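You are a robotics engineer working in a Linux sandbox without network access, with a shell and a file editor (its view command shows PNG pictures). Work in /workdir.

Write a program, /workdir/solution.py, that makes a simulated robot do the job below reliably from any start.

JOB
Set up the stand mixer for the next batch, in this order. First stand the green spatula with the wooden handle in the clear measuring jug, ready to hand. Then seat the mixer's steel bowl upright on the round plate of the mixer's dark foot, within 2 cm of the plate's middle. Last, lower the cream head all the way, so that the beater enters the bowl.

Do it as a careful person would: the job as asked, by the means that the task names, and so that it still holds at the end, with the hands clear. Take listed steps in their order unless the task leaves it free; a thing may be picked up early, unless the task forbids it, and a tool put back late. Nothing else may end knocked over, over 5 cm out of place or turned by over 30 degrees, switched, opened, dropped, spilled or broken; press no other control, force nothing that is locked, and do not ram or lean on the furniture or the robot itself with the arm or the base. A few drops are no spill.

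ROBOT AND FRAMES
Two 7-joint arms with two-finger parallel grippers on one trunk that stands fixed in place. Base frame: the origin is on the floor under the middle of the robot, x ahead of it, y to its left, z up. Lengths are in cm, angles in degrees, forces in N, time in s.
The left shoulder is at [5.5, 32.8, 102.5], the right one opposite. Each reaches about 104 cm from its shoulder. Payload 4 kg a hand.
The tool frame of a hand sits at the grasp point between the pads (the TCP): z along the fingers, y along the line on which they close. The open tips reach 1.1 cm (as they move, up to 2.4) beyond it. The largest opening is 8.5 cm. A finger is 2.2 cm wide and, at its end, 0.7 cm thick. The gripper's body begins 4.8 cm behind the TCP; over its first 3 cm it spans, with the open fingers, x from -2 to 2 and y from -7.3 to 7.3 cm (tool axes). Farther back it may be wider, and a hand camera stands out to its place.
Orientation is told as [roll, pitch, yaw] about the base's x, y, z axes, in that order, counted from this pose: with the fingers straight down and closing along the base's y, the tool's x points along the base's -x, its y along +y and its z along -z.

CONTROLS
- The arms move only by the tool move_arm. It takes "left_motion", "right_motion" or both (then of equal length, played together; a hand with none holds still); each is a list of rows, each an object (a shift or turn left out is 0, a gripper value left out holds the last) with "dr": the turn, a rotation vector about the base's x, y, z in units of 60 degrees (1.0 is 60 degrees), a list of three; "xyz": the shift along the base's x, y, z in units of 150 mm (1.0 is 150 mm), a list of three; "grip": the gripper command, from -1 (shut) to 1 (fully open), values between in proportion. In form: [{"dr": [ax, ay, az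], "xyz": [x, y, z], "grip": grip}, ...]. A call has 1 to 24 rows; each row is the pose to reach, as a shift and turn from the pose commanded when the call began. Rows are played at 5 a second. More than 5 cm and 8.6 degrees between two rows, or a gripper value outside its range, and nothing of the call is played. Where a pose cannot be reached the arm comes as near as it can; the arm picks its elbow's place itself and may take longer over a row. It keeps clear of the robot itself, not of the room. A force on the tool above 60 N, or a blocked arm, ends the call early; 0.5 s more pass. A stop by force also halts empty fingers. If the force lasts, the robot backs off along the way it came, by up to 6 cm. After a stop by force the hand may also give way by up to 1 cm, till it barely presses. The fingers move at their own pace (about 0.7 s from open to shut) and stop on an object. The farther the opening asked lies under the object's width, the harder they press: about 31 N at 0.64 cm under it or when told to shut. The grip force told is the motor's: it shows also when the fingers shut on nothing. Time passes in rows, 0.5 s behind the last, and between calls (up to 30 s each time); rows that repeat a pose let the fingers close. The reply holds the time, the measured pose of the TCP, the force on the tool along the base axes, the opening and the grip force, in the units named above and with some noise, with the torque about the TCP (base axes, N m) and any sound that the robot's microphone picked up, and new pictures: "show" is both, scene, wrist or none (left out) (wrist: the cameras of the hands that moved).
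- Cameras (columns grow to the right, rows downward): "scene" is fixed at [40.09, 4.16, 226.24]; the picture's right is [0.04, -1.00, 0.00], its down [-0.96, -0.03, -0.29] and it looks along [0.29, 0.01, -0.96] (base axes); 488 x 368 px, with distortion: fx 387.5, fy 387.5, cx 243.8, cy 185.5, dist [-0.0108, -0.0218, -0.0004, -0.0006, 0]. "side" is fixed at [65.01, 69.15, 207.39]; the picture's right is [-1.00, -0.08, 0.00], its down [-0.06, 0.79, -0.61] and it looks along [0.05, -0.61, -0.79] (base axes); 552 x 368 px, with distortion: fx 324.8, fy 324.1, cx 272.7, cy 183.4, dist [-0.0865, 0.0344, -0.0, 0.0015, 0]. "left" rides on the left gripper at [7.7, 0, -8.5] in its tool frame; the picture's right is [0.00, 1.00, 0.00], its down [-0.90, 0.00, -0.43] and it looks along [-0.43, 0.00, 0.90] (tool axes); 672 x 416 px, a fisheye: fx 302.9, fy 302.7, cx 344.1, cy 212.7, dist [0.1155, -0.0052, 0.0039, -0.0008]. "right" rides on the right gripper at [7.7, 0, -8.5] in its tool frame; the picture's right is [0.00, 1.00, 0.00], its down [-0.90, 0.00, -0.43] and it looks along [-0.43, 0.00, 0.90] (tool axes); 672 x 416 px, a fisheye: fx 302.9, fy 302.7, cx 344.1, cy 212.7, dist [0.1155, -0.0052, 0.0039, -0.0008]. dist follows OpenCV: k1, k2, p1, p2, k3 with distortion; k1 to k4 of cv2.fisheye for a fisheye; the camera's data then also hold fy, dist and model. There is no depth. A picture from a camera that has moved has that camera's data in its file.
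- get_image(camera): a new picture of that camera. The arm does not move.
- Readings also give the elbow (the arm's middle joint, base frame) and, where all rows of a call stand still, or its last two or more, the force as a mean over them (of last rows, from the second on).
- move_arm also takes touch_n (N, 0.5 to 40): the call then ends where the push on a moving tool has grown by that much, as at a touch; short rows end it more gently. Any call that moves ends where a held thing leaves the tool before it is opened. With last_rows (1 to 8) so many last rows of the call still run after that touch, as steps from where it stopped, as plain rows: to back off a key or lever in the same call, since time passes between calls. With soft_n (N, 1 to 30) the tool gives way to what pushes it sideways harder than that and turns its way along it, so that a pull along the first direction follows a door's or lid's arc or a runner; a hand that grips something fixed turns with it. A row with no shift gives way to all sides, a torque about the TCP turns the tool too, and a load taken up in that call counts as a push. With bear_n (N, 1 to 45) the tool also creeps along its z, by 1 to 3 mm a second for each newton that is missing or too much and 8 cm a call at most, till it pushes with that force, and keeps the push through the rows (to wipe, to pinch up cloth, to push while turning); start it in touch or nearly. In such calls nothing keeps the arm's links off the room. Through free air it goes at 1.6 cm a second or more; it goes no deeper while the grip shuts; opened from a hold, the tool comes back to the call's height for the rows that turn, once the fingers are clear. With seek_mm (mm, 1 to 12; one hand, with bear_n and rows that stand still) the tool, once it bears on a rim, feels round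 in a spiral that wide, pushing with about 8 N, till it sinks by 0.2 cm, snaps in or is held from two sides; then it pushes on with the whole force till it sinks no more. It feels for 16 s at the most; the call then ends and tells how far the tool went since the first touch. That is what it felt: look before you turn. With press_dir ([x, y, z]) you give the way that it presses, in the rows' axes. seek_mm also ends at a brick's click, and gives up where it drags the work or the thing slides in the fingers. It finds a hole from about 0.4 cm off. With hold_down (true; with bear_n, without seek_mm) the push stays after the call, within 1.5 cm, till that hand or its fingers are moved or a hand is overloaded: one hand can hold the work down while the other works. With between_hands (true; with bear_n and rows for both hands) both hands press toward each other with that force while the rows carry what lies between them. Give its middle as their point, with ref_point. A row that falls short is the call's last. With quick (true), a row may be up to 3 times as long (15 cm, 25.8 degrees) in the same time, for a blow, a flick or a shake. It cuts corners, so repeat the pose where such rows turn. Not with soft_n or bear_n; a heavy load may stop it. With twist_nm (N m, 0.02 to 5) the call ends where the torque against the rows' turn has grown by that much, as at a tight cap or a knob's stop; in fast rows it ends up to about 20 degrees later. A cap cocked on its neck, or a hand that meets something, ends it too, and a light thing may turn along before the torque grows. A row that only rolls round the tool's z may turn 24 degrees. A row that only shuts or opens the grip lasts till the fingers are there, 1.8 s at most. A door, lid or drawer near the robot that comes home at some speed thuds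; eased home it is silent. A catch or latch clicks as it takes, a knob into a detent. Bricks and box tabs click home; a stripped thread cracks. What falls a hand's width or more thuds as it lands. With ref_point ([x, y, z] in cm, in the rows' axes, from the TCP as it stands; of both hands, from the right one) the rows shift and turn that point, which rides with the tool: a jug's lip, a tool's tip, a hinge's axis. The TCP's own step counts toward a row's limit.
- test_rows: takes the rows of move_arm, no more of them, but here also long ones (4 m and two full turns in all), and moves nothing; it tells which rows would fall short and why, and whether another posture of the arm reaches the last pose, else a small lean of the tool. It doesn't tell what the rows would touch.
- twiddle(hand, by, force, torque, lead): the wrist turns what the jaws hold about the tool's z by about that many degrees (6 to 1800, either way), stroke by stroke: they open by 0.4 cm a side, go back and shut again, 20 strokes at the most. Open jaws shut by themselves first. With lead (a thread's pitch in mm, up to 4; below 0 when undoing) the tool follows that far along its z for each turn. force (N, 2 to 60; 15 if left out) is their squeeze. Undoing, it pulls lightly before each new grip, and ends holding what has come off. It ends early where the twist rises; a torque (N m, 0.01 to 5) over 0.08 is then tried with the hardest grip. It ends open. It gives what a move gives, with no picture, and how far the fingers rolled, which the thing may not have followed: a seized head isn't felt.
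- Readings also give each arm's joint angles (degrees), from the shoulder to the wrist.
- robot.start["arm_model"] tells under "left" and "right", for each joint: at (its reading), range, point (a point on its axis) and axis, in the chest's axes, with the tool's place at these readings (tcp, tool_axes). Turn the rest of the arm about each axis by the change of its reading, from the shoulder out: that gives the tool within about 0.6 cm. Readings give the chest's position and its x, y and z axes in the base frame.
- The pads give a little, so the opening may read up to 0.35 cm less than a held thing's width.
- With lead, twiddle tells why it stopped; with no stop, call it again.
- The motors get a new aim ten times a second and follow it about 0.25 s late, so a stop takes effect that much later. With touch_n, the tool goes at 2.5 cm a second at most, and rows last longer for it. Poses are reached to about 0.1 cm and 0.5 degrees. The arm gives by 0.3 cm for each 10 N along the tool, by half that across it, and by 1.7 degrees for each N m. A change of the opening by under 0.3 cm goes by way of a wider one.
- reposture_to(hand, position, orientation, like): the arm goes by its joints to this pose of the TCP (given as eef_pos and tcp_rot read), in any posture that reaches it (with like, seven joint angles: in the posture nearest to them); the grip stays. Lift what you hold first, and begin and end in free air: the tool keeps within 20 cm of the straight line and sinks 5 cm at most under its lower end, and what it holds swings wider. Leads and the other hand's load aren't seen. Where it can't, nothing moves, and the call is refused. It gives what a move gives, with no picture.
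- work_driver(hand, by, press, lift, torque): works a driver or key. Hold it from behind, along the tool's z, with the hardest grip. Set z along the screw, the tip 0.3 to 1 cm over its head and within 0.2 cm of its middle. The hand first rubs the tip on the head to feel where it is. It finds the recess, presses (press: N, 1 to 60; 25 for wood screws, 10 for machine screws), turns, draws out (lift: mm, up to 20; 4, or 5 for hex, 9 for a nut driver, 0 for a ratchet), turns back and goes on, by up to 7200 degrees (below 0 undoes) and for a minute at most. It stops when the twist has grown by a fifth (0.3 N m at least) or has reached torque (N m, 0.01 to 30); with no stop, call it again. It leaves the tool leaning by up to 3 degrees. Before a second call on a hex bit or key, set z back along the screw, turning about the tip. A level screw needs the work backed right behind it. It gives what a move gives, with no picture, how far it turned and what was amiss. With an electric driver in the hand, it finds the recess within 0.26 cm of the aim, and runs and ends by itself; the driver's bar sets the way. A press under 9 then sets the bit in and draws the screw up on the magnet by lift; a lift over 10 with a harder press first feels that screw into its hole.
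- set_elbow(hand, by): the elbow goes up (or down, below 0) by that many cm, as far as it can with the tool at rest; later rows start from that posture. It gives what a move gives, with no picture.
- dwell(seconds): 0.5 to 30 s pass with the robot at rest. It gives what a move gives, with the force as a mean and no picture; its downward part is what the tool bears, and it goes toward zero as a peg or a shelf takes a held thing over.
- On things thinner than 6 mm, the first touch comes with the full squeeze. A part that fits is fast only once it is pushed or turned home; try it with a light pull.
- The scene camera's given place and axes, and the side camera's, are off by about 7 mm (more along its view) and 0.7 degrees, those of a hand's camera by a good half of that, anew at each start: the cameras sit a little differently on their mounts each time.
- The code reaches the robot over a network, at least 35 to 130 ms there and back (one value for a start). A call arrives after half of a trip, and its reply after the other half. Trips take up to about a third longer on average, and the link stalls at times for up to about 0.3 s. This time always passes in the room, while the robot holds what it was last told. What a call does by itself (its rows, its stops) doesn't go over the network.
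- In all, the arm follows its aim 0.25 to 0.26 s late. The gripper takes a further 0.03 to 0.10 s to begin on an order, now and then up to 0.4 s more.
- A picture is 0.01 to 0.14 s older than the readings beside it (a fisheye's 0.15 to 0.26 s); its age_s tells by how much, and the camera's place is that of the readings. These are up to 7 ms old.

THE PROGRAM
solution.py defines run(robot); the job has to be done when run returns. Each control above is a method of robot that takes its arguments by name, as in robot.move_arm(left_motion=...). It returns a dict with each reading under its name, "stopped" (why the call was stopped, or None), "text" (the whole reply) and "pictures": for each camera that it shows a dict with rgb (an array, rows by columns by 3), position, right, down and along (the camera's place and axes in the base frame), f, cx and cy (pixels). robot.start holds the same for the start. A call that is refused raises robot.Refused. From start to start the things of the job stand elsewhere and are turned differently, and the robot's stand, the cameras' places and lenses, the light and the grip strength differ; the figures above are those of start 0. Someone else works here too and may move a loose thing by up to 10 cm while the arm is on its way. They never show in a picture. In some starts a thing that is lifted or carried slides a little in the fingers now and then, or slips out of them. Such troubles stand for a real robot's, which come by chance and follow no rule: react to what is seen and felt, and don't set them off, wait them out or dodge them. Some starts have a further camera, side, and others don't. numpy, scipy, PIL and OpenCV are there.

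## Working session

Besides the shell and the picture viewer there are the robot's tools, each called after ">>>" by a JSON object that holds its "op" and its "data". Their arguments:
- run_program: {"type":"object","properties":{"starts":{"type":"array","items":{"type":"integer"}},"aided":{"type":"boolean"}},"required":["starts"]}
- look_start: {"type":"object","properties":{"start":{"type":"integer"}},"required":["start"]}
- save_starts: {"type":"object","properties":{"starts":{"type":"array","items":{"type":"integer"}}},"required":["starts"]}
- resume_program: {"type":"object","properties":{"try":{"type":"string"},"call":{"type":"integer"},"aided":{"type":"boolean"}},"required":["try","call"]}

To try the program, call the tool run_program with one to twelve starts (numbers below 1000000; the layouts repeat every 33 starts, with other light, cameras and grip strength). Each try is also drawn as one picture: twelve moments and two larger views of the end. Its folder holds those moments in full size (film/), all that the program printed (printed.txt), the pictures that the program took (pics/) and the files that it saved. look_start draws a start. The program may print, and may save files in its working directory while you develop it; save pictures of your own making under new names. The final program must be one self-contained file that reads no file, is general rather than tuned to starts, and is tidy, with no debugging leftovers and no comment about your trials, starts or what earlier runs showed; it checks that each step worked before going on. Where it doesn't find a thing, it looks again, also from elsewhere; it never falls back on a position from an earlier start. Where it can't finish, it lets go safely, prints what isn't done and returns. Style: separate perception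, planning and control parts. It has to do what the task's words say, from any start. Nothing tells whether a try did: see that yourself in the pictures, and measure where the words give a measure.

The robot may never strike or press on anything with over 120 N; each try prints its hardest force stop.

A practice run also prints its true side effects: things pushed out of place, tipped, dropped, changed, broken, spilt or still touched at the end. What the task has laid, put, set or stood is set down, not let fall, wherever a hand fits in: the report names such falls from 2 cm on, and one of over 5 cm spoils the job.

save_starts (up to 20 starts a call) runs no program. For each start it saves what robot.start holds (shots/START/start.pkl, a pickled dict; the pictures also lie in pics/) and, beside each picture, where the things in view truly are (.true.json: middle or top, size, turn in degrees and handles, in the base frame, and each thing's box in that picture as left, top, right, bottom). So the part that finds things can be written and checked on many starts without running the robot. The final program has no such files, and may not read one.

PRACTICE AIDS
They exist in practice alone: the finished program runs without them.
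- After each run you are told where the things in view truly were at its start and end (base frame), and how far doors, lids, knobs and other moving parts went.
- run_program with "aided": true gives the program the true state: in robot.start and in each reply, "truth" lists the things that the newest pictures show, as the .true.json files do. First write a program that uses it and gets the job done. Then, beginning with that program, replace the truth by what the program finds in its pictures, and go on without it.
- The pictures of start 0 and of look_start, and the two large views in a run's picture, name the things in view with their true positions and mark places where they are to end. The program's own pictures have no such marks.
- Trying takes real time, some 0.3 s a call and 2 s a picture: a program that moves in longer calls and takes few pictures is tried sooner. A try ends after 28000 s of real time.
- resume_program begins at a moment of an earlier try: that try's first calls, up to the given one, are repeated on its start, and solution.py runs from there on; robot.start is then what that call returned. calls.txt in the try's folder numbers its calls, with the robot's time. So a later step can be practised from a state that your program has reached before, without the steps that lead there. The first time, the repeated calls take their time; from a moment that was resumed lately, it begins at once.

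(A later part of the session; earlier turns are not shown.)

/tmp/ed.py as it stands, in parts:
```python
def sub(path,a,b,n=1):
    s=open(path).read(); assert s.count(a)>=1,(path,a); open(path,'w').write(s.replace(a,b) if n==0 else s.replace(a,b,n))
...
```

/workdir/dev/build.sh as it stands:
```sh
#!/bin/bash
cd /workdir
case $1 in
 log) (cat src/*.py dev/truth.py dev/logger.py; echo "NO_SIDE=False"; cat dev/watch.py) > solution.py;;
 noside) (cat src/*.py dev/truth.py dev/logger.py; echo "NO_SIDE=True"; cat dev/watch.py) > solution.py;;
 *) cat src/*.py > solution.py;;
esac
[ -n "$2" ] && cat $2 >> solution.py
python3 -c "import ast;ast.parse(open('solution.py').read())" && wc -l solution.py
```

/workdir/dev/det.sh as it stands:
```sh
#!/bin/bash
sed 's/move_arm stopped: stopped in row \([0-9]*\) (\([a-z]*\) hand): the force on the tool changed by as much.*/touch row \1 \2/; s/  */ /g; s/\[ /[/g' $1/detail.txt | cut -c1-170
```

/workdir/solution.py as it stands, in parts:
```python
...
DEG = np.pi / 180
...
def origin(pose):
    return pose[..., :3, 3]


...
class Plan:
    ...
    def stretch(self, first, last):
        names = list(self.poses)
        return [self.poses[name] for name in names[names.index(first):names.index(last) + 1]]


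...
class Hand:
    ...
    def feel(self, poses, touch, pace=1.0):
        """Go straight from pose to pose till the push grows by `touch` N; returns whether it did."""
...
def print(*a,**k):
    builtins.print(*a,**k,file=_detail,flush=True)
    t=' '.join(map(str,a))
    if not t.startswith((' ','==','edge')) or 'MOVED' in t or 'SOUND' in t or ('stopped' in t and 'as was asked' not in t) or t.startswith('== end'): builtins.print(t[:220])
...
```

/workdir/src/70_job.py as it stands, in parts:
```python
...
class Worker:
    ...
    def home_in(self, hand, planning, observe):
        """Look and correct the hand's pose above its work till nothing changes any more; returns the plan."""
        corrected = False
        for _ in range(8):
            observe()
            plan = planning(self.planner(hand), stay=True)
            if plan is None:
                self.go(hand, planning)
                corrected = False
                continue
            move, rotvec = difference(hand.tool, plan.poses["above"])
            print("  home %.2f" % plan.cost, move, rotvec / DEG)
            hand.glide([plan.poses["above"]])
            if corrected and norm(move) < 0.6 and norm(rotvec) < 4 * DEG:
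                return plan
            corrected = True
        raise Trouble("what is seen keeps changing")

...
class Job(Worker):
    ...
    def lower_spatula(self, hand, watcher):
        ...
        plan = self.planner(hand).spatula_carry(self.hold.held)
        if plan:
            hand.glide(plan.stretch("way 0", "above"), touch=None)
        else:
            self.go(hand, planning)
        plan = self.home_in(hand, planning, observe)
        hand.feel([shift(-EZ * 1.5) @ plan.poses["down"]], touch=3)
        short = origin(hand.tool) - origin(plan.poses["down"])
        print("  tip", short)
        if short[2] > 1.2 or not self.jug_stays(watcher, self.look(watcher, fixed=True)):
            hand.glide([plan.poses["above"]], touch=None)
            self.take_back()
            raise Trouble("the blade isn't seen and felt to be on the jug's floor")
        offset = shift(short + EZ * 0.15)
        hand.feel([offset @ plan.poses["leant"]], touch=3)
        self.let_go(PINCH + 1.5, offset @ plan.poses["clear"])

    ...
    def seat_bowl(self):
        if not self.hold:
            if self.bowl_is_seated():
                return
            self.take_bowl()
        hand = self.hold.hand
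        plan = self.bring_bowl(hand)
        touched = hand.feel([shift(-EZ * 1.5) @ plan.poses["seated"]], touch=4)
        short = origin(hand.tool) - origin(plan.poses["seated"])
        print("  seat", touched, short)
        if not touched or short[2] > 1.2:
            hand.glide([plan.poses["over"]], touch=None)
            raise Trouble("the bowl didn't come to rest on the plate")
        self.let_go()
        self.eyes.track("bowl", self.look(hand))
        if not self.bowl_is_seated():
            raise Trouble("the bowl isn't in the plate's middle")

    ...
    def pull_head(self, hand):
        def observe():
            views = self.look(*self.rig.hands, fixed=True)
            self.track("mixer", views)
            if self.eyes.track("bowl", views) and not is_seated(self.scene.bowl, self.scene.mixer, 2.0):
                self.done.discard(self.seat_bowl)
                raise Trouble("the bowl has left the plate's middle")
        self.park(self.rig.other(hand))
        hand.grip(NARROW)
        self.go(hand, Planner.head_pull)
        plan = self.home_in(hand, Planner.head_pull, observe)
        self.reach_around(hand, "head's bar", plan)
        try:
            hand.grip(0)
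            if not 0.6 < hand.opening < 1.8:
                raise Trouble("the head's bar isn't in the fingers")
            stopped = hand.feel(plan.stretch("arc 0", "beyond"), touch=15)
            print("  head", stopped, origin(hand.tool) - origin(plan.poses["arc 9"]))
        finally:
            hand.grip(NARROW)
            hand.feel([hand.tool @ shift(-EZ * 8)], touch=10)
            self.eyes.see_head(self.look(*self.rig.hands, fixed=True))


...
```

```bash
cd /workdir; cat src/40_kinematics.py; cat dev/logger.py dev/show.py
```

```text
# ======================================================================================
# Planning: the arms and the room
# ======================================================================================

OPEN = 8.5
WRIST = vec(0, 0, -31)
LENS = vec(7.7, 0, -8.5)
LENS_TILT = 25.5 * DEG


def finger_reach(opening):
    """How far the fingertips stand out beyond the TCP."""
    return 2.4 - 1.3 * (opening / OPEN) ** 2


def hand_balls(opening):
    """Balls (x, y, z, radius) that cover the pads, and the rest of the hand, in the tool frame."""
    half, tip = opening / 2, finger_reach(opening)
    pads = [(x, side * (half + 0.35), tip - back, 0.6)
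            for side in (-1, 1) for x in (-0.6, 0.6) for back in (0.55, 2.0, 3.2)]
    body = [(0, 0, -8.8, 2.8), (0, 0, -12, 4.2), (0, 0, -16.5, 4.2), (0, 0, -21, 4.2), (0, 0, -26, 4.8),
            (-4.2, 0, -10.5, 3.1), (8, 0, -10, 2.4), (5.3, 0, -11.5, 1.7)]
    for side in (-1, 1):
        body += [(0, side * (half + 1.3), tip - 5.0, 1.6), (0, side * (half / 2 + 3.4), -6.9, 1.9),
                 (0, side * 4.9, -9.8, 2.1), (5.6, side * 2.6, -16, 2.8)]
    return np.array(pads), np.array(body)


class Arm:
    """The kinematics of one arm, for many postures at a time."""

    LINK_RADII = np.array([5.5, 5.5, 5.5, 6.5, 5.5, 5.0, 4.5, 5.5])

    def __init__(self, start, hand):
        model = start["arm_model"][hand]
        chest, axes = np.array(start["chest position"]), np.array(start["chest axes"])
        self.hand = hand
        self.reading = np.radians(model["at"])
        self.low, self.high = np.radians(model["range"]).T.copy()
        self.low[3] = 12 * DEG      # a straight elbow leaves nothing for corrections
        self.points = chest + np.array(model["point"]) @ axes
        self.axes = unit(np.array(model["axis"]) @ axes)
        self.cross = np.array([np.cross(np.eye(3), axis) for axis in self.axes])
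        tool_axes = np.array(model["tool_axes"]) @ axes
        self.tool = frame(chest + np.array(model["tcp"]) @ axes, tool_axes[2], tool_axes[0])
        self.shoulder = self.points[1] * [1, 1, 0] + EZ * chest[2]

    def forward(self, q):
        """Tool poses, and a point on each joint's axis with that axis."""
        turn, move = np.tile(np.eye(3), (len(q), 1, 1)), np.zeros((len(q), 3))
        points, axes = np.empty((2, len(q), 7, 3))
        for i, cross in enumerate(self.cross):
            angle = (q[:, i] - self.reading[i])[:, None, None]
            points[:, i], axes[:, i] = turn @ self.points[i] + move, turn @ self.axes[i]
            turn = turn @ (np.eye(3) + np.sin(angle) * cross + (1 - np.cos(angle)) * (cross @ cross))
            move = points[:, i] - turn @ self.points[i]
        chain = shift(move)
        chain[:, :3, :3] = turn
        return chain @ self.tool, points, axes

    def solve(self, q, goal, rounds):
        """Least-motion steps toward the goal, as the robot's controller takes them.

        Returns the postures and whether each has arrived."""
        for done in range(rounds + 1):
            tool, points, axes = self.forward(q)
            move, rotvec = difference(tool, goal)
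            error = np.concatenate([move / 100, rotvec * 0.3], 1)
            if done == rounds:
                return q, norm(error) < 1.5e-3
            columns = np.concatenate([np.cross(axes, origin(tool)[:, None] - points) / 100, axes * 0.3], 2)
            gram = np.swapaxes(columns, 1, 2) @ columns + 5e-5 * np.eye(6)
            step = (columns @ np.linalg.solve(gram, error[..., None]))[..., 0]
            step /= np.maximum(1, 2 * np.abs(step).max(1, keepdims=True))
            q = np.clip(q + step, self.low + 4 * DEG, self.high - 4 * DEG)

    @cached_property
    def samples(self):
        """Random postures with the elbow up and the hand in front, and their tool poses."""
        q = np.random.default_rng(0).uniform(self.low + 10 * DEG, self.high - 10 * DEG, (120000, 7))
        q = q[(np.abs(q[:, 0]) < 140 * DEG) & (np.abs(q[:, 1]) < 80 * DEG)]
        tool, points, _ = self.forward(q)
        usual = ((points[:, 3, 2] > self.shoulder[2] + 10) & (points[:, 5, 2] > WORKTOP + 12)
                 & (points[:, 5, 0] > -10) & (tool[:, 2, 2] < 0.4))
        return q[usual], tool[usual]

    def seeds(self, goals, count):
        """For each goal, the sampled postures whose tool poses are nearest to it."""
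        def key(tool):
            return np.c_[carry(tool, WRIST) / 25, tool[:, :3, 2], tool[:, :3, 0] / 2]
        q, tool = self.samples
        return q[cKDTree(key(tool)).query(key(goals), count)[1]]

    def reaches(self, tool):
        return np.abs(norm(carry(tool, WRIST) - self.shoulder) - 50) < 23

    def slack(self, q):
        return np.minimum(q - self.low, self.high - q).min(-1)

    def links(self, points):
        """Centres of balls along the upper arm and the forearm."""
        part = np.array([0.25, 0.5, 0.75, 1.0])[:, None]
        return np.concatenate([points[:, a, None] * (1 - part) + points[:, b, None] * part
                               for a, b in ((1, 3), (3, 5))], 1)

    def balls(self, q, opening):
        """Balls (x, y, z, radius) that cover the whole arm in one posture."""
        tool, points, _ = self.forward(q[None])
        hand = np.vstack(hand_balls(opening))
        centres = np.vstack([self.shoulder, self.links(points)[0], carry(tool[0], hand[:, :3])])
        return np.c_[centres, np.r_[6.5, self.LINK_RADII, hand[:, 3]]]


def box(pose, low, high, rounding=0.0):
    """The distance function of a box between two corners in a pose's frame."""
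    low, high = np.array(low, float), np.array(high, float)
    back, half = shift(-(low + high) / 2) @ inv(pose), (high - low) / 2 - rounding

    def distance(points):
        out = np.abs(points @ back[:3, :3].T + back[:3, 3]) - half
        x, y, z = out[..., 0], out[..., 1], out[..., 2]
        outside = np.sqrt(np.maximum(x, 0) ** 2 + np.maximum(y, 0) ** 2 + np.maximum(z, 0) ** 2)
        return outside + np.minimum(np.maximum(np.maximum(x, y), z), 0) - rounding
    return distance


def shell(pose, profile):
    """The distance function of a round wall whose profile is a line of (radius, height) points."""
    back, profile = inv(pose), np.array(profile, float)

    def distance(points):
        local = points @ back[:3, :3].T + back[:3, 3]
        r, z = np.hypot(local[..., 0], local[..., 1]), local[..., 2]
        gaps = []
        for (r0, z0), (dr, dz) in zip(profile, np.diff(profile, axis=0)):
            t = np.clip(((r - r0) * dr + (z - z0) * dz) / (dr * dr + dz * dz), 0, 1)
            gaps.append(np.hypot(r - r0 - t * dr, z - z0 - t * dz))
        return np.minimum.reduce(gaps)
    return distance


def cluster(balls):
    """The distance function of a set of balls."""
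    centres, radii = balls[:, :3], balls[:, 3]

    def distance(points):
        square = (points ** 2).sum(-1)[..., None] - 2 * points @ centres.T + (centres ** 2).sum(-1)
        return (np.sqrt(np.maximum(square, 0)) - radii).min(-1)
    return distance


def placed(pose, balls):
    centres = carry(pose, balls[:, :3])
    return np.concatenate([centres, np.broadcast_to(balls[:, 3:], centres[..., :1].shape)], -1)


def underside(pose, balls):
    return (placed(pose, balls) @ [0, 0, 1, -1]).min(-1)


SPATULA_BALLS = np.array([(x, 0, 0, 1.0) for x in np.arange(-12.4, 4, 2.0)]
                         + [(x, y, 0, 1.0) for x in (5, 7.5, 10, 12.4) for y in (-1.8, 1.8)])
BOWL_BALLS = np.array([(0, 0, 8.6, 8.6)] + [(*point, 0.8) for point in circle(9.3, 14.3, 16)[:-1]]
                      + [(12, y, z, 1.7) for y in (-2.5, 2.5) for z in (8, 11.5)])
LOADS = {"spatula": SPATULA_BALLS, "bowl": BOWL_BALLS}


def obstacles(scene, shoulders):
    """(name, distance function) for all that the arms have to keep clear of, each other aside."""
    found = [("worktop", lambda points: points[..., 2] - WORKTOP),
             ("mast", box(np.eye(4), (-32, -8, 80), (-2, 8, 150))),
             ("mast", box(np.eye(4), (-32, -12, 145), (6, 12, 185)))]
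    extents = []
    if scene.mixer is not None:
        head = head_pose(scene.mixer, scene.head_angle)
        found += [("foot", box(scene.mixer, (-10.5, -12.3, -2), (24, 12.3, 4), 1)),
                  ("column", box(scene.mixer, (12.4, -5.6, 0), (22.5, 5.6, 23), 1)),
                  ("head", box(head, (-27.6, -6.3, 0), (2.7, 6.3, 11.9), 1.2)),
                  ("dial", box(head, (-8, -9, 3), (-2, -5, 8.5))),
                  ("hub", box(head, (-25, -4.5, -2.5), (-16, 4.5, 2), 2)),
                  ("beater", box(head, (-21, -5.8, -14), (-20, 5.8, -5.6), 0.5)),
                  ("beater", box(head, (-21, -2.5, -16.6), (-20, 2.5, 0), 0.5)),
                  ("bar", box(head, (-30.8, -4.1, 5), (-27, 4.1, 6.2), 0.5))]
        extents.append(placed(scene.mixer, np.array([(0, 0, 0, 11), (12, 0, 0, 11), (24.5, 0, 0, 6)])))
    if scene.bowl is not None:
        found += [("bowl", shell(scene.bowl, [(0, 0.5), (4.5, 0.5), (9, 5.5), (BOWL_RADIUS, BOWL_HEIGHT)])),
                  ("bowl handle", box(scene.bowl, (9.5, -1.5, 6), (13.9, 1.5, 13.5), 0.5))]
        extents.append(placed(scene.bowl, np.array([(0, 0, 0, 10.0)])))
    if scene.jug is not None:
        berth = scene.jug_berth
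        found += [("jug", shell(scene.jug, [(0, 0), (4.6, 0), (JUG_RADIUS + 0.3, JUG_HEIGHT)])),
                  ("jug handle", shell(scene.jug, [(berth, 4), (berth, 12.5), (berth - 1.4, 13.6), (5.5, 13.6)]))]
        extents.append(placed(scene.jug, np.array([(0, 0, 0, 6.0)])))
    elif scene.edge is not None:
        found.append(("unseen", box(scene.edge, (0, -300, -9), (300, 300, JUG_HEIGHT + 1))))
    if scene.spatula is not None:
        found += [("spatula", box(scene.spatula, (-SPATULA_HALF, -1, -0.7), (3.5, 1, 0.7))),
                  ("spatula", box(scene.spatula, (3.5, -2.7, -0.7), (SPATULA_HALF, 2.7, 0.7)))]
        extents.append(placed(scene.spatula, SPATULA_BALLS))
    if scene.bag is not None:
        found += [("bag", box(scene.bag, (-8, -14, 0), (8, 14, 31))),
                  ("bag", box(scene.bag, (-9, -7, 28), (9, 7, 42)))]
        extents.append(placed(scene.bag, np.array([(0, 0, 0, 6.0)])))
    if scene.mixer is None or scene.edge is None:
        found.append(("unseen", lambda points: 52 - apart(points[..., None, :], shoulders).min(-1)))
    else:
        # Only the stretch of worktop that the things and the robot span is known to be free.
        local = placed(inv(scene.edge), np.vstack(extents))
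        sides = carry(inv(scene.edge), shoulders)[:, 1]
        depth = max((local[:, 0] + local[:, 3]).max() + 2, 50)
        left = max((local[:, 1] + local[:, 3]).max() + 20, sides.max() + 36)
        right = min((local[:, 1] - local[:, 3]).min() - 20, sides.min() - 36)
        found += [("beyond", box(scene.edge, (depth, -300, -99), (300, 300, 300))),
                  ("beyond", box(scene.edge, (-18, left, -99), (300, 300, 300))),
                  ("beyond", box(scene.edge, (-18, -300, -99), (300, right, 300)))]
    return found


@dataclass
class Space:
    """The surroundings of one arm during a move, with the state of its hand."""
    arm: Arm
    solids: list
    opening: float = OPEN
    load: np.ndarray = None     # balls in the tool frame; one set, or one for each candidate
    touching: tuple = ()        # names of solids that the pads and the load may come up to

    PAD_GAP, HAND_GAP, LINK_GAP = 0.1, 0.6, 2.0

    def hand_gaps(self, tool, pick=slice(None)):
        """For each tool pose, the free room at the pads, around the load and around the hand."""
        pads, body = hand_balls(self.opening)
        load = pads[:1] if self.load is None else self.load if self.load.ndim == 2 else self.load[pick]
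        centres = np.concatenate([carry(tool, balls[..., :3]) for balls in (pads, load, body)], 1)
        first, second = len(pads), len(pads) + load.shape[-2]
        room = np.full(centres.shape[:2], 50.0)
        for name, distance in self.solids:
            part = slice(second if name in self.touching else 0, None)
            room[:, part] = np.minimum(room[:, part], distance(centres[:, part]))
        return np.c_[(room[:, :first] - pads[:, 3]).min(1) - self.PAD_GAP,
                     (room[:, first:second] - load[..., 3]).min(1) - self.PAD_GAP,
                     (room[:, second:] - body[:, 3]).min(1) - self.HAND_GAP]

    def link_gap(self, points):
        """For each posture, the free room around the arm, which also stays over small clutter."""
        links = self.arm.links(points)
        room = np.minimum.reduce([links[..., 2] - WORKTOP] + [distance(links) for _, distance in self.solids])
        return np.minimum((room - Arm.LINK_RADII).min(1) - self.LINK_GAP,
                          links[:, 2:, 2].min(1) - (WORKTOP + 13))

    def gap(self, q):
        """For each posture, the least free room of the hand, its load and the arm."""
        tool, points, _ = self.arm.forward(q)
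        carried = carry(tool, (hand_balls(self.opening)[1] if self.load is None else self.load)[:, :3])
        own = norm(carried[:, :, None] - self.arm.links(points)[:, None, :5]).min((1, 2)) - 10
        return np.minimum.reduce([self.hand_gaps(tool).min(1), self.link_gap(points), own])

# ---------------- dev: logging
import pickle, time
np.set_printoptions(precision=2,suppress=True,linewidth=160)
import builtins
_detail=open('detail.txt','w')
def print(*a,**k):
    builtins.print(*a,**k,file=_detail,flush=True)
    t=' '.join(map(str,a))
    if not t.startswith((' ','==','edge')) or 'MOVED' in t or 'SOUND' in t or ('stopped' in t and 'as was asked' not in t) or t.startswith('== end'): builtins.print(t[:220])
class Log:
    def __init__(s): s.views=[]; s.notes=[]; s.truth={}
    def note(s,what,views,**kw): s.notes.append((what,[v.number for v in views],dict(s.truth),kw))
    def save(s): pickle.dump((s.views,s.notes),open('log.pkl','wb'))
LOG=Log()
_view=Rig.view
def view(self,camera,picture):
    v=_view(self,camera,picture); v.number=len(LOG.views)
    own=[h.opening for h in self.hands if h.name==camera]
    d={k:x for k,x in picture.items() if k!='rgb'}; d['png']=cv2.imencode('.png',np.asarray(picture['rgb']))[1].tobytes()
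    LOG.views.append(dict(camera=camera,picture=d,balls=np.vstack([h.balls for h in self.hands if h.name!=camera]),own=own,truth=dict(LOG.truth),tools={h.name:h.tool for h in self.hands},q={h.name:h.posture for h in self.hands},clock=self.robot.clock))
    return v
Rig.view=view
class Spy:
    def __init__(s,robot): s.r=robot; s.start=robot.start; s.Refused=robot.Refused; s.n=0; s.take(robot.start); s.clock=0
    def take(s,r):
        t=r.get('truth')
        if isinstance(t,dict): t=t.get('things',t)
        for x in t or []: LOG.truth[x['name']]=x
        s.clock=r.get('clock',getattr(s,'clock',0))
    def __getattr__(s,k):
        def f(**kw):
            s.n+=1
            try: r=getattr(s.r,k)(**kw)
            except s.Refused as e: print(f'   [{s.n}] refused {k}',str(e)[:150]); raise
            s.take(r)
            if r.get('stopped'): print(f'   [{s.n}] {k} stopped:',r['stopped'][:200])
            if 'icrophone' in r.get('text','') or 'sound' in r.get('text',''): print(f'   [{s.n}] SOUND',[l for l in r['text'].split('\n') if 'icrophone' in l or 'sound' in l])
            return r
        return f
def timed(name):
    f=getattr(Job,name)
    def g(self,*a,**k):
        print(f'== {name} call {self.rig.robot.n} t={self.rig.robot.clock:.0f} cpu={time.process_time():.0f}'); return f(self,*a,**k)
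    g.__name__=name; setattr(Job,name,g)
for n in ('survey','stand_spatula','seat_bowl','lower_head'): timed(n)
_run=run
def run(robot):
    if hasattr(Eyes,'truth'): Eyes.truth=LOG.truth
    spy=Spy(robot)
    try: _run(spy)
    finally: LOG.save(); print(f'== end call {spy.n} t={spy.clock:.0f} cpu={time.process_time():.0f} pictures {len(LOG.views)}')
# show.py run:idx ... -> dev/t.png
exec(open('/workdir/dev/logs.py').read())
ims=[]
for a in sys.argv[1:]:
    n,ii=a.split(':'); r=Run(n)
    for i in map(int,ii.split(',')):
        im=r.img(i); cv2.putText(im,f'{n} {i} {r.raw[i]["camera"]}',(4,16),0,.5,(0,0,255),2); 
        c=np.zeros((416,672,3),np.uint8); c[:min(416,im.shape[0]),:min(672,im.shape[1])]=im[:416,:672]; ims.append(c)
while len(ims)%2: ims.append(ims[0]*0)
cv2.imwrite('dev/t.png',np.vstack([np.hstack(ims[i:i+2]) for i in range(0,len(ims),2)]))
```

```bash
cd /workdir; for r in runs/01[2-9]* runs/020*; do [ -f $r/detail.txt ] || continue; n=$(grep -c "left the tool; the" $r/detail.txt); s=$(grep "in_hand bowl" $r/detail.txt | grep shifted | sed 's/  */ /g; s/\[ /[/g' | sed 's/.*bowl \(v[0-9]*\).*tilt \([0-9]*\) shifted \(\[[^]]*\]\).*/\1 t\2 \3/' | tr '\n' ';'); t=$(grep "^Trouble" $r/detail.txt | cut -c10-50 | uniq | head -4| tr '\n' '|'); echo "$(basename $r) out=$n $s $t" | cut -c1-330; done
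```

```text
013_start0 out=0 v41 t8 [-2.2 -1.25 -1.61]; 
013_start12 out=0 v52 t1 [-0.96 0.35 0.13]; the blade didn't come to rest on the jug'|
013_start16 out=6 v79 t3 [-0.35 -0.34 -2.12];v83 t5 [-1.25 0.03 -1.31]; the right arm stopped: stopped in row 2 (|the right arm stopped: stopped in row 12 |the right arm stopped: stopped in row 1 (|the spatula can't be stood in the jug wit|
013_start18 out=0 v38 t9 [-2.23 -1.45 -1.45]; the head isn't all the way down.|
013_start3 out=0  
013_start7 out=0 v38 t11 [-2.72 -0.08 -1.42];v47 t9 [-2.01 1.22 -0.4 ];v48 t11 [0.84 -2.71 -0.65]; the bowl can't be brought to the plate wi|
014_start1 out=0 v38 t6 [-0.65 -0.92 -0.98];v39 t9 [-0.88 -0.98 -0.22]; 
014_start10 out=0 v41 t7 [-1.8 0.45 -1.06]; 
014_start11 out=0  
014_start12 out=0 v48 t11 [-3.08 0.12 -1.69];v58 t7 [-1.58 0.72 -1.25]; the spatula isn't in the fingers.|the bowl can't be brought to the plate wi|
014_start18 out=0 v38 t8 [-2.08 0.68 -1.16]; the head isn't all the way down.|
014_start2 out=0 v41 t7 [-1.02 -1. -1.08]; 
014_start4 out=0 v38 t6 [-1.41 -0.56 -0.96]; 
014_start5 out=0  the spatula isn't in the fingers.|
014_start6 out=0  
014_start7 out=0  
014_start8 out=0 v41 t5 [-1.28 -0.03 -0.66]; 
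014_start9 out=0 v49 t4 [-0.79 -0.48 -0.55]; the spatula isn't in the fingers.|the spatula can't be stood in the jug wit|
015_start18 out=0  
016_start18 out=0  
017_start18 out=0  
018_start18 out=0  
019_start13 out=0 v54 t6 [-0.76 -1.24 -1.08]; 
019_start14 out=0 v74 t7 [-1.09 -1.34 -1.29]; the spatula can't be stood in the jug wit|
019_start15 out=0 v50 t4 [-1.1 -0.09 -0.69]; 
019_start16 out=0  the spatula is no longer where it was.|
019_start17 out=0 v50 t5 [-1.02 -0.74 -0.74]; 
019_start19 out=4  the right arm stopped: stopped in row 12 |
019_start20 out=0 v50 t5 [-1.76 -0.2 -0.67];v51 t16 [-4.11 -0.34 -0.4 ];v66 t4 [-1.14 -0.1 -0.35]; the bowl can't be brought to the plate wi|
019_start21 out=2  the right arm stopped: stopped in row 7 (|
019_start22 out=0 v50 t8 [-2.51 0.12 -1.02];v51 t3 [1.09 -1.52 -2.01]; the left arm can't get to where it is nee|
019_start33 out=0  
019_start36 out=0 v50 t2 [-0.8 -0.46 -0.47]; the bowl can't be brought to the plate wi|
019_start51 out=0  
020_start1 out=0  
020_start12 out=0  it doesn't show how the bowl lies in the |the bowl can't be found.|
020_start14 out=0 v82 t7 [-1.03 -1.51 -1.25];v86 t14 [-1.14 -1.64 -3.05];v101 t5 [-1.08 -1.04 -0.94]; the spatula can't be stood in the jug wit|the spatula isn't in the fingers.|the spatula can't be stood in the jug wit|the bowl has slid in the fingers.|
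020_start20 out=4 v95 t5 [-0.75 0.54 -0.84]; the right arm stopped: stopped in row 2 (|the right arm stopped: stopped in row 20 |neither hand can get at the spatula.|the fingers met something on their way to|
020_start36 out=0  
020_start45 out=0 v50 t5 [-1.46 -0.07 -0.79]; the bowl can't be brought to the plate wi|
020_start53 out=0 v50 t4 [-1.24 -0.51 -0.65];v54 t4 [0.5 -0.04 -2.91]; the bowl has slid in the fingers.|
020_start7 out=0  the spatula is no longer where it was.|the spatula can't be stood in the jug wit|
```

```bash
cd /workdir; cp -r src /tmp/src_023; cat /tmp/ed.py; python3 - <<'E'
exec(open('/tmp/ed.py').read())
p='src/70_job.py'
sub(p,'''            print("  home %.2f" % plan.cost, move, rotvec / DEG)\n''','')
sub(p,'''        print("  tip", short)\n''','')
sub(p,'''        print("  seat", touched, short)\n''','')
sub(p,'''            stopped = hand.feel(plan.stretch("arc 0", "beyond"), touch=15)
            print("  head", stopped, origin(hand.tool) - origin(plan.poses["arc 9"]))
''','''            hand.feel(plan.stretch("arc 0", "beyond"), touch=15)
''')
E
dev/build.sh final; grep -n "print" solution.py; awk 'length>120' solution.py | wc -l
```

```text
def sub(path,a,b,n=1):
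    s=open(path).read(); assert s.count(a)>=1,(path,a); open(path,'w').write(s.replace(a,b) if n==0 else s.replace(a,b,n))
def cut(path,a,b,new):
    s=open(path).read(); i=s.index(a); j=s.index(b,i) if b else len(s); open(path,'w').write(s[:i]+new+s[j:])
2268 solution.py
2069:        print("Not done:", "; ".join(task for task, step in self.steps.items() if step not in self.done))
2264:            print(f"Trouble: {trouble}.")
2266:            print("Done: the spatula stands in the jug, the bowl is on the plate and the head is down.")
6
```

>>> {"op": "run_program", "data": {"starts": [45,47,39], "aided": false}}

```text
start 45: the program ran to its end; ended at 305 s after 209 calls; force stops 0; side effects: none; picture: runs/024_start45/film.png
truly, at the start (base frame, cm): silicone spatula middle [58.6, -8.1, 90.6], turned -75.0 degrees; jug top [71.6, -34.3, 90.4], turned -143.0 degrees; mixer bowl middle [65.6, 30.1, 97.5], turned 0.0 degrees; stand mixer middle [83.0, -1.6, 101.2], turned -5.0 degrees; stand mixer head middle [83.8, 8.0, 126.2], turned to 49.9 degrees (shut 0.0, open 50.0); measuring jug middle [70.4, -35.2, 97.2], turned -143.0 degrees
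truly, at the end (base frame, cm): silicone spatula middle [73.7, -38.1, 102.7], turned 117.0 degrees; jug top [71.6, -34.3, 90.4], turned -143.0 degrees; mixer bowl middle [83.3, -8.1, 101.6], turned 5.0 degrees; stand mixer middle [83.0, -1.6, 101.2], turned -5.0 degrees; stand mixer head middle [83.1, -0.5, 118.6], turned to -0.0 degrees (shut 0.0, open 50.0)
truly, parts that move: stand mixer head turns from 0 (shut) to 50 (open) degrees: 49.9 at the start, -0 to 49.9 on the way, -0 at the end; stand mixer beater turns from 0 (shut) to 180 (open) degrees: 0 at the start, 0 to 0 on the way, 0 at the end; right dry goods cupboard sliding door slides from 0 (shut) to 440 (open) mm: 0 at the start, 0 to 0 on the way, 0 at the end; dial turns from 0 (shut) to 355 (open) degrees: 0 at the start, 0 to 0 on the way, 0 at the end; stand mixer speed dial turns from 0 (shut) to 120 (open) degrees: 0 at the start, 0 to 0 on the way, 0 at the end
Trouble: the spatula is no longer where it was.
Trouble: the bowl can't be brought to the plate with this grip.
Done: the spatula stands in the jug, the bowl is on the plate and the head is down.

start 47: the program ran to its end; ended at 306 s after 202 calls; force stops 0; side effects: none; picture: runs/024_start47/film.png
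truly, at the start (base frame, cm): silicone spatula middle [57.8, -1.0, 90.6], turned 95.0 degrees; jug top [61.4, -29.1, 90.4], turned -97.0 degrees; mixer bowl middle [88.3, 33.7, 97.5], turned 0.0 degrees; stand mixer middle [84.7, 5.0, 101.2], turned -90.0 degrees; stand mixer head middle [94.3, 5.0, 126.2], turned to 50.0 degrees (shut 0.0, open 50.0); measuring jug middle [61.2, -30.6, 97.2], turned -97.0 degrees
truly, at the end (base frame, cm): silicone spatula middle [65.2, -31.3, 102.7], turned 149.0 degrees; jug top [61.4, -29.1, 90.4], turned -97.0 degrees; mixer bowl middle [78.3, 4.7, 101.6], turned -57.0 degrees; stand mixer middle [84.7, 5.0, 101.2], turned -90.0 degrees; stand mixer head middle [85.8, 5.0, 118.6], turned to -0.0 degrees (shut 0.0, open 50.0); measuring jug middle [61.2, -30.5, 97.2], turned -97.0 degrees
truly, parts that move: stand mixer head turns from 0 (shut) to 50 (open) degrees: 50 at the start, -0 to 50 on the way, -0 at the end; stand mixer beater turns from 0 (shut) to 180 (open) degrees: 0 at the start, 0 to 0 on the way, 0 at the end; right dry goods cupboard sliding door slides from 0 (shut) to 440 (open) mm: 0 at the start, 0 to 0 on the way, 0 at the end; stand mixer speed dial turns from 0 (shut) to 120 (open) degrees: 0 at the start, 0 to 0 on the way, 0 at the end; dial turns from 0 (shut) to 355 (open) degrees: 0 at the start, 0 to 0 on the way, 0 at the end
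Trouble: the spatula can't be stood in the jug with this grip.
Done: the spatula stands in the jug, the bowl is on the plate and the head is down.

start 39: the program ran to its end; ended at 254 s after 177 calls; force stops 0; side effects: none; picture: runs/024_start39/film.png
truly, at the start (base frame, cm): silicone spatula middle [63.2, -26.3, 90.6], turned -178.0 degrees; jug top [99.5, -27.3, 90.4], turned 150.0 degrees; mixer bowl middle [76.2, 24.8, 97.5], turned 0.0 degrees; stand mixer middle [84.7, 0.0, 101.2], turned -90.0 degrees; stand mixer head middle [94.3, 0.0, 126.2], turned to 50.0 degrees (shut 0.0, open 50.0)
truly, at the end (base frame, cm): silicone spatula middle [103.8, -26.8, 102.7], turned -171.0 degrees; jug top [99.4, -27.4, 90.4], turned 150.0 degrees; mixer bowl middle [78.1, -0.7, 101.6], turned -61.0 degrees; stand mixer middle [84.7, 0.0, 101.2], turned -90.0 degrees; stand mixer head middle [85.8, 0.0, 118.6], turned to -0.0 degrees (shut 0.0, open 50.0)
truly, parts that move: stand mixer head turns from 0 (shut) to 50 (open) degrees: 50 at the start, -0 to 50 on the way, -0 at the end; dial turns from 0 (shut) to 355 (open) degrees: 0 at the start, 0 to 0 on the way, 0 at the end; stand mixer beater turns from 0 (shut) to 180 (open) degrees: 0 at the start, 0 to 0 on the way, 0 at the end; stand mixer speed dial turns from 0 (shut) to 120 (open) degrees: 0 at the start, 0 to 0 on the way, 0 at the end; right dry goods cupboard sliding door slides from 0 (shut) to 440 (open) mm: 0 at the start, 0 to 0 on the way, 0 at the end
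Done: the spatula stands in the jug, the bowl is on the plate and the head is down.
```

```bash
cd /workdir; for r in 020_start45 019_start36; do echo == $r; dev/det.sh runs/$r | sed -n '/== seat_bowl/,/== lower/p' | grep -v "track mixer" | head -40; done; cat dev/simall.sh; cat dev/why_lib.py; cat dev/why.py
```

```text
== 020_start45
== seat_bowl call 81 t=122 cpu=27
 find mixer v39+4 True s0.58 1.2s [82.16 -8.5 89.93] yaw 85 tilt 0 err [-0.23 0.12 -0.07] 0.0deg
 find bowl v39+4 True s0.47 1.2s [63.65 30.11 89.98] yaw -1 tilt 0 err [-0.08 -0. -0.03] 0.6deg
 track bowl v43+4 True s0.53 0.5s [63.83 30.18 89.94] yaw -0 tilt 0 err [0.1 0.08 -0.06] 0.4deg
 see_bowl_handle bowl v43+4 s0.00 0.2s [63.83 30.18 89.95] yaw 0 tilt 0 err [0.1 0.1 -0.06] 0.1deg
 track bowl v47+1 True s0.63 0.2s [63.61 30.28 89.94] yaw 0 tilt 0 err [-0.12 0.21 -0.07] 0.5deg
 home 3.94 [-0.18 -0.02 0.04] [0.11 -0.18 0.18]
 track bowl v48+1 True s0.64 0.2s [63.61 30.31 89.94] yaw 1 tilt 0 err [-0.12 0.24 -0.06] 0.6deg
 home 3.93 [-0.03 0.02 -0.09] [0.1 -0.11 0.35]
 track bowl v49+1 True s0.58 0.1s [63.67 30.2 89.94] yaw 1 tilt 0 err [-0.06 0.12 -0.07] 0.5deg
 in_hand bowl v50+4 s0.54 1.2s [62.21 30.17 91.69] yaw 4 tilt 5 shifted [-1.46 -0.07 -0.79] err [-0.02 -0.06 0.05] 2.2deg
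 in_hand bowl v54+4 s0.57 1.3s [60.89 17.63 97.25] yaw 4 tilt 7 err [-0.1 0.03 0.01] 2.5deg
 [117] touch row 2 left
Trouble: the bowl can't be brought to the plate with this grip.
== seat_bowl call 119 t=176 cpu=39
 find mixer v58+4 True s0.59 1.2s [82.22 -8.32 89.84] yaw 85 tilt 0 err [-0.17 0.3 -0.16] 0.1deg
 find bowl v58+4 True s0.50 1.1s [63.6 30.19 89.95] yaw 0 tilt 0 err [-0.11 0.12 -0.07] 2.8deg
 track bowl v62+4 True s0.52 0.6s [63.63 30.1 89.96] yaw -0 tilt 0 err [-0.08 0.03 -0.05] 3.1deg
 see_bowl_handle bowl v62+4 s0.00 0.2s [63.63 30.1 89.99] yaw 2 tilt 0 err [-0.08 0.09 -0.03] 0.9deg
 track bowl v66+1 True s0.64 0.3s [63.56 30.18 90.02] yaw 2 tilt 0 err [-0.17 0.16 0.01] 0.9deg
 home 4.10 [-0.09 0.04 0.04] [-0. 0.01 -0.21]
 track bowl v67+1 True s0.64 0.2s [63.53 30.17 90.02] yaw 2 tilt 0 err [-0.19 0.15 0.02] 0.9deg
 home 4.10 [-0. -0. 0.02] [-0.02 0.09 0.28]
 track bowl v68+1 True s0.56 0.1s [63.63 30.05 90.01] yaw 2 tilt 0 err [-0.11 0.02 0. ] 1.2deg
 in_hand bowl v69+4 s0.50 1.2s [62.79 30.23 92.22] yaw 4 tilt 2 err [0.01 -0.13 0.07] 3.5deg
 in_hand bowl v73+4 s0.52 1.2s [61.08 18.31 97.09] yaw 2 tilt 4 err [-0.02 -0.1 -0.24] 4.9deg
 in_hand bowl v77+4 s0.54 1.2s [61.33 8.84 97.53] yaw -3 tilt 4 err [0.05 -0.23 -0.1 ] 10.5deg
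 in_hand bowl v81+4 s0.52 1.2s [61.45 -0.29 97.52] yaw -8 tilt 4 err [0. -0.1 -0.33] 10.6deg
 in_hand bowl v85+4 s0.48 1.2s [69.35 -5.96 97.56] yaw -15 tilt 5 err [-0.17 -0.1 -0.2 ] 9.1deg
 in_hand bowl v89+4 s0.55 1.2s [77.51 -6.04 97.47] yaw -15 tilt 4 err [-0.17 -0.14 -0.14] 9.4deg
 in_hand bowl v93+4 s0.48 1.2s [81.32 -8.12 95.77] yaw -5 tilt 0 err [-0.14 0.02 0.07] 8.5deg
 [184] touch row 2 left
 seat True [0.02 -0. -0.05]
 track bowl v97+1 True s0.64 0.2s [81.65 -8.4 93.98] yaw -4 tilt 0 err [-0.08 -0.14 -0.12] 8.4deg
 find mixer v98+4 True s0.52 1.2s [82.3 -8.16 89.81] yaw 85 tilt 0 err [-0.09 0.46 -0.19] 0.0deg
 find bowl v98+4 True s0.53 1.1s [81.58 -8.17 94. ] yaw -5 tilt 0 err [-0.13 0.06 -0.11] 8.6deg
== lower_head call 196 t=266 cpu=64
== 019_start36
== seat_bowl call 81 t=122 cpu=30
 find mixer v39+4 True s0.56 1.3s [75.14 2.31 89.95] yaw 5 tilt 0 err [-0.04 0.02 -0.05] 0.1deg
 find bowl v39+4 True s0.48 1.2s [79.44 30.71 89.97] yaw -1 tilt 0 err [0.02 -0.05 -0.04] 1.4deg
 track bowl v43+4 True s0.55 0.6s [79.51 30.59 90. ] yaw -2 tilt 0 err [0.1 -0.18 -0.01] 1.6deg
 see_bowl_handle bowl v43+4 s0.00 0.2s [79.5 30.58 90.02] yaw -5 tilt 0 err [0.09 -0.31 0.01] 5.4deg
 track bowl v47+1 True s0.58 0.3s [79.47 30.49 90. ] yaw -5 tilt 0 err [0.06 -0.39 -0.01] 5.3deg
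 home 3.72 [-0.03 -0.06 0.02] [-0.16 -0.17 -0.06]
 track bowl v48+1 True s0.60 0.2s [79.52 30.56 90. ] yaw -5 tilt 0 err [0.11 -0.32 -0.01] 5.2deg
 home 3.72 [0.03 -0.01 -0.04] [-0.08 -0.1 0.07]
 track bowl v49+1 True s0.53 0.2s [79.66 30.63 90. ] yaw -6 tilt 0 err [0.24 -0.27 -0.02] 5.6deg
 in_hand bowl v50+1 s0.55 0.9s [78.91 30.35 91.99] yaw -4 tilt 2 shifted [-0.8 -0.46 -0.47] err [0.13 -0.3 -0.03] 6.7deg
 [107] touch row 2 left
Trouble: the bowl can't be brought to the plate with this grip.
== seat_bowl call 109 t=165 cpu=39
 find mixer v51+4 True s0.55 1.3s [75.26 2.17 89.95] yaw 5 tilt 0 err [0.08 -0.12 -0.05] 0.2deg
 find bowl v51+4 True s0.50 1.2s [78.85 30.46 90.04] yaw -6 tilt 1 err [0.09 -0.39 0.01] 8.2deg
 track bowl v55+4 True s0.55 0.6s [78.72 30.48 90.08] yaw -6 tilt 1 err [-0.04 -0.36 0.05] 8.0deg
 see_bowl_handle bowl v55+4 s0.00 0.2s [78.71 30.48 90.08] yaw -3 tilt 1 err [-0.04 -0.26 0.05] 4.7deg
 track bowl v59+1 True s0.53 0.1s [78.52 30.68 90.05] yaw -3 tilt 1 err [-0.23 -0.05 0.02] 4.8deg
 home 3.19 [-0.2 0.19 0.02] [-0.13 -0.22 0.05]
 track bowl v60+1 True s0.52 0.1s [78.59 30.66 90.05] yaw -3 tilt 1 err [-0.17 -0.09 0.03] 5.0deg
 home 3.25 [0.07 0.07 -0.11] [0.25 0.34 -0.23]
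 track bowl v61+1 True s0.57 0.1s [78.65 30.71 90.04] yaw -3 tilt 1 err [-0.12 -0.02 0.02] 5.0deg
 in_hand bowl v62+1 s0.61 1.0s [78.25 31.05 92.38] yaw -2 tilt 2 err [-0.09 -0.02 0.02] 3.0deg
 in_hand bowl v63+4 s0.60 2.4s [71.72 6.65 97.52] yaw -41 tilt 2 err [-0.05 -0. -0.05] 1.5deg
 in_hand bowl v67+4 s0.56 2.4s [74.27 2.99 95.31] yaw -41 tilt 0 err [-0.04 -0.03 0.01] 1.6deg
 [150] touch row 1 left
 seat True [0.07 0.03 -0.03]
 track bowl v71+1 True s0.56 0.2s [74.54 3.03 94.08] yaw -43 tilt 1 err [-0.14 -0.08 -0.04] 4.8deg
 find mixer v72+4 True s0.53 1.4s [75.08 2.48 89.93] yaw 5 tilt 0 err [-0.1 0.19 -0.07] 0.1deg
 find bowl v72+4 True s0.53 1.3s [74.49 3.13 94.01] yaw -42 tilt 1 err [-0.18 0.05 -0.11] 4.0deg
== lower_head call 160 t=234 cpu=57
#!/bin/bash
# simall.sh mode offset
cd /workdir; export OMP_NUM_THREADS=1
python3 dev/sim.py $1 $(seq $2 2 $(($2+22))) > /tmp/a.txt 2>&1 &
python3 dev/sim.py $1 $(seq $(($2+1)) 2 $(($2+22))) > /tmp/b.txt 2>&1; wait
cat /tmp/a.txt /tmp/b.txt | uniq -c | cut -c6-200
import sys; __name__='x'
import builtins; exec(open('/workdir/dev/logs.py').read())
from collections import Counter
LAST=[]
_bp=best_plan
def best_plan(posture,legs,dislike,stay,dead):
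    r=_bp(posture,legs,dislike,stay,dead); LAST.append((posture,legs,dislike,stay,r)); return r
def explain(posture,legs,dislike,stay,r):
    arm=legs[0].space.arm; n=len(dislike)
    ok=np.logical_and.reduce([arm.reaches(l.goal) for l in legs]); pick=np.flatnonzero(ok)
    if stay:
        here=np.repeat(arm.forward(posture[None])[0],n,0); legs=[Leg('here',here,Space(arm,[])),replace(legs[0],steps=4)]+legs[1:]
    builtins.print('   ',arm.hand,[l.name for l in legs][-3:],'stay' if stay else '', 'n',n,'reach',len(pick),'plan',r and round(r.cost,1),end=' ')
    if not len(pick): builtins.print(); return
    pick=pick[:1500]; worst={}
    for si,(tool,space) in enumerate(stations(legs,pick)):
        for s in space.solids:
            g=replace(space,solids=[s]).hand_gaps(tool,pick)
            for k,part in enumerate(('pad','load','hand')): worst[s[0],part,si]=np.minimum(worst.get((s[0],part,si),99),g[:,k])
    keys=list(worst); M=np.array([worst[k] for k in keys]); best=np.argsort(-M.min(0))
    builtins.print('free',(M.min(0)>0).sum(),'best',[(pick[b].item(),round(M[:,b].min().item(),1),keys[M[:,b].argmin()]) for b in best[:3]])
    good=pick[M.min(0)>0][:60]
    if len(good) and not r:
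        q=arm.seeds(legs[0].goal[good],10) if not stay else np.tile(posture,(len(good),1,1)); g=np.repeat(good,q.shape[1]); q,arr=arm.solve(q.reshape(-1,7),legs[0].goal[g],14); why=Counter(); alive=arr.copy(); why['noik']=int((~arr).sum())
        for i,(tool,space) in enumerate(stations(legs,g)):
            q,arr=arm.solve(q,tool,3); pts=arm.forward(q)[1]; why['ik',i]+=int((alive&~arr).sum()); alive&=arr
            for s in space.solids:
                bad=replace(space,solids=[s]).link_gap(pts)<=0; why[s[0]]+=int((alive&bad).sum()); alive&=~bad
        builtins.print('        ',+why,'alive',alive.sum())

def planner_at(run,note,hand):
    r=Run(run); e=eyes_at(note); s=int(run.split('start')[1])%33; st=start_of(s)
    raw=r.raw[note[1][0]]; arms={h:Arm(st,h) for h in HANDS}; other=[h for h in HANDS if h!=hand][0]
    return Planner(arms[hand],raw['q'][hand],e.scene(),np.array([a.shoulder for a in arms.values()]),arms[other].balls(raw['q'][other],OPEN),[])
import sys; args=sys.argv[1:]; __name__='x'
exec(open('/workdir/dev/sim.py').read())
from collections import Counter
LAST=[]
_bp=best_plan
def best_plan(posture,legs,dislike,stay,dead):
    r=_bp(posture,legs,dislike,stay,dead); LAST.append((posture,legs,dislike,stay,r)); return r
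def explain(posture,legs,dislike,stay,r):
    arm=legs[0].space.arm; n=len(dislike)
    ok=np.logical_and.reduce([arm.reaches(l.goal) for l in legs]); pick=np.flatnonzero(ok)
    if stay:
        here=np.repeat(arm.forward(posture[None])[0],n,0); legs=[Leg('here',here,Space(arm,[])),replace(legs[0],steps=4)]+legs[1:]
    builtins.print('   ',arm.hand,[l.name for l in legs][-3:],'stay' if stay else '', 'n',n,'reach',len(pick),'plan',r and round(r.cost,1),end=' ')
    if not len(pick): builtins.print(); return
    pick=pick[:1500]; worst={}
    for si,(tool,space) in enumerate(stations(legs,pick)):
        for s in space.solids:
            g=replace(space,solids=[s]).hand_gaps(tool,pick)
            for k,part in enumerate(('pad','load','hand')): worst[s[0],part,si]=np.minimum(worst.get((s[0],part,si),99),g[:,k])
    keys=list(worst); M=np.array([worst[k] for k in keys]); best=np.argsort(-M.min(0))
    builtins.print('free',(M.min(0)>0).sum(),'best',[(pick[b].item(),round(M[:,b].min().item(),1),keys[M[:,b].argmin()]) for b in best[:3]])
    good=pick[M.min(0)>0][:60]
    if len(good) and not r:
        q=arm.seeds(legs[0].goal[good],10) if not stay else np.tile(posture,(len(good),1,1)); g=np.repeat(good,q.shape[1]); q,arr=arm.solve(q.reshape(-1,7),legs[0].goal[g],14); why=Counter(); alive=arr.copy(); why['noik']=int((~arr).sum())
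        for i,(tool,space) in enumerate(stations(legs,g)):
            q,arr=arm.solve(q,tool,3); pts=arm.forward(q)[1]; why['ik',i]+=int((alive&~arr).sum()); alive&=arr
            for s in space.solids:
                bad=replace(space,solids=[s]).link_gap(pts)<=0; why[s[0]]+=int((alive&bad).sum()); alive&=~bad
        builtins.print('        ',+why,'alive',alive.sum())
for seed in map(int,args[1:]):
    mode=args[0]
    s=seed%100; robot=R(); robot.start=start_of(s); W.sc=truth_scene(things_of(s)); W.sc.edge,W.sc.bag=room(s)
    W.rng=np.random.default_rng(seed); W.hold=None; W.steps=W.hops=0; W.sag=None
    W.slip=W.rng.choice(['spatula','spatula','bowl']) if 's' in mode else None; W.mover=W.rng.choice(['spatula','jug','bowl']) if 'm' in mode else None
    job=Job(robot)
    for k in range(5):
        LAST.clear()
        try: job.carry_on(); builtins.print(seed,'ok'); break
        except Trouble as t:
            if 'slipped' in str(t): continue
            f=lambda p:f'({p[0,3]:.0f},{p[1,3]:.0f},{yaw_of(p)/DEG:.0f})'
            builtins.print(seed,t,*[n+f(getattr(W.sc,n)) for n in('spatula','jug','bowl','mixer','bag','edge')])
            for x in LAST[-4:]: explain(*x)
            break
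```

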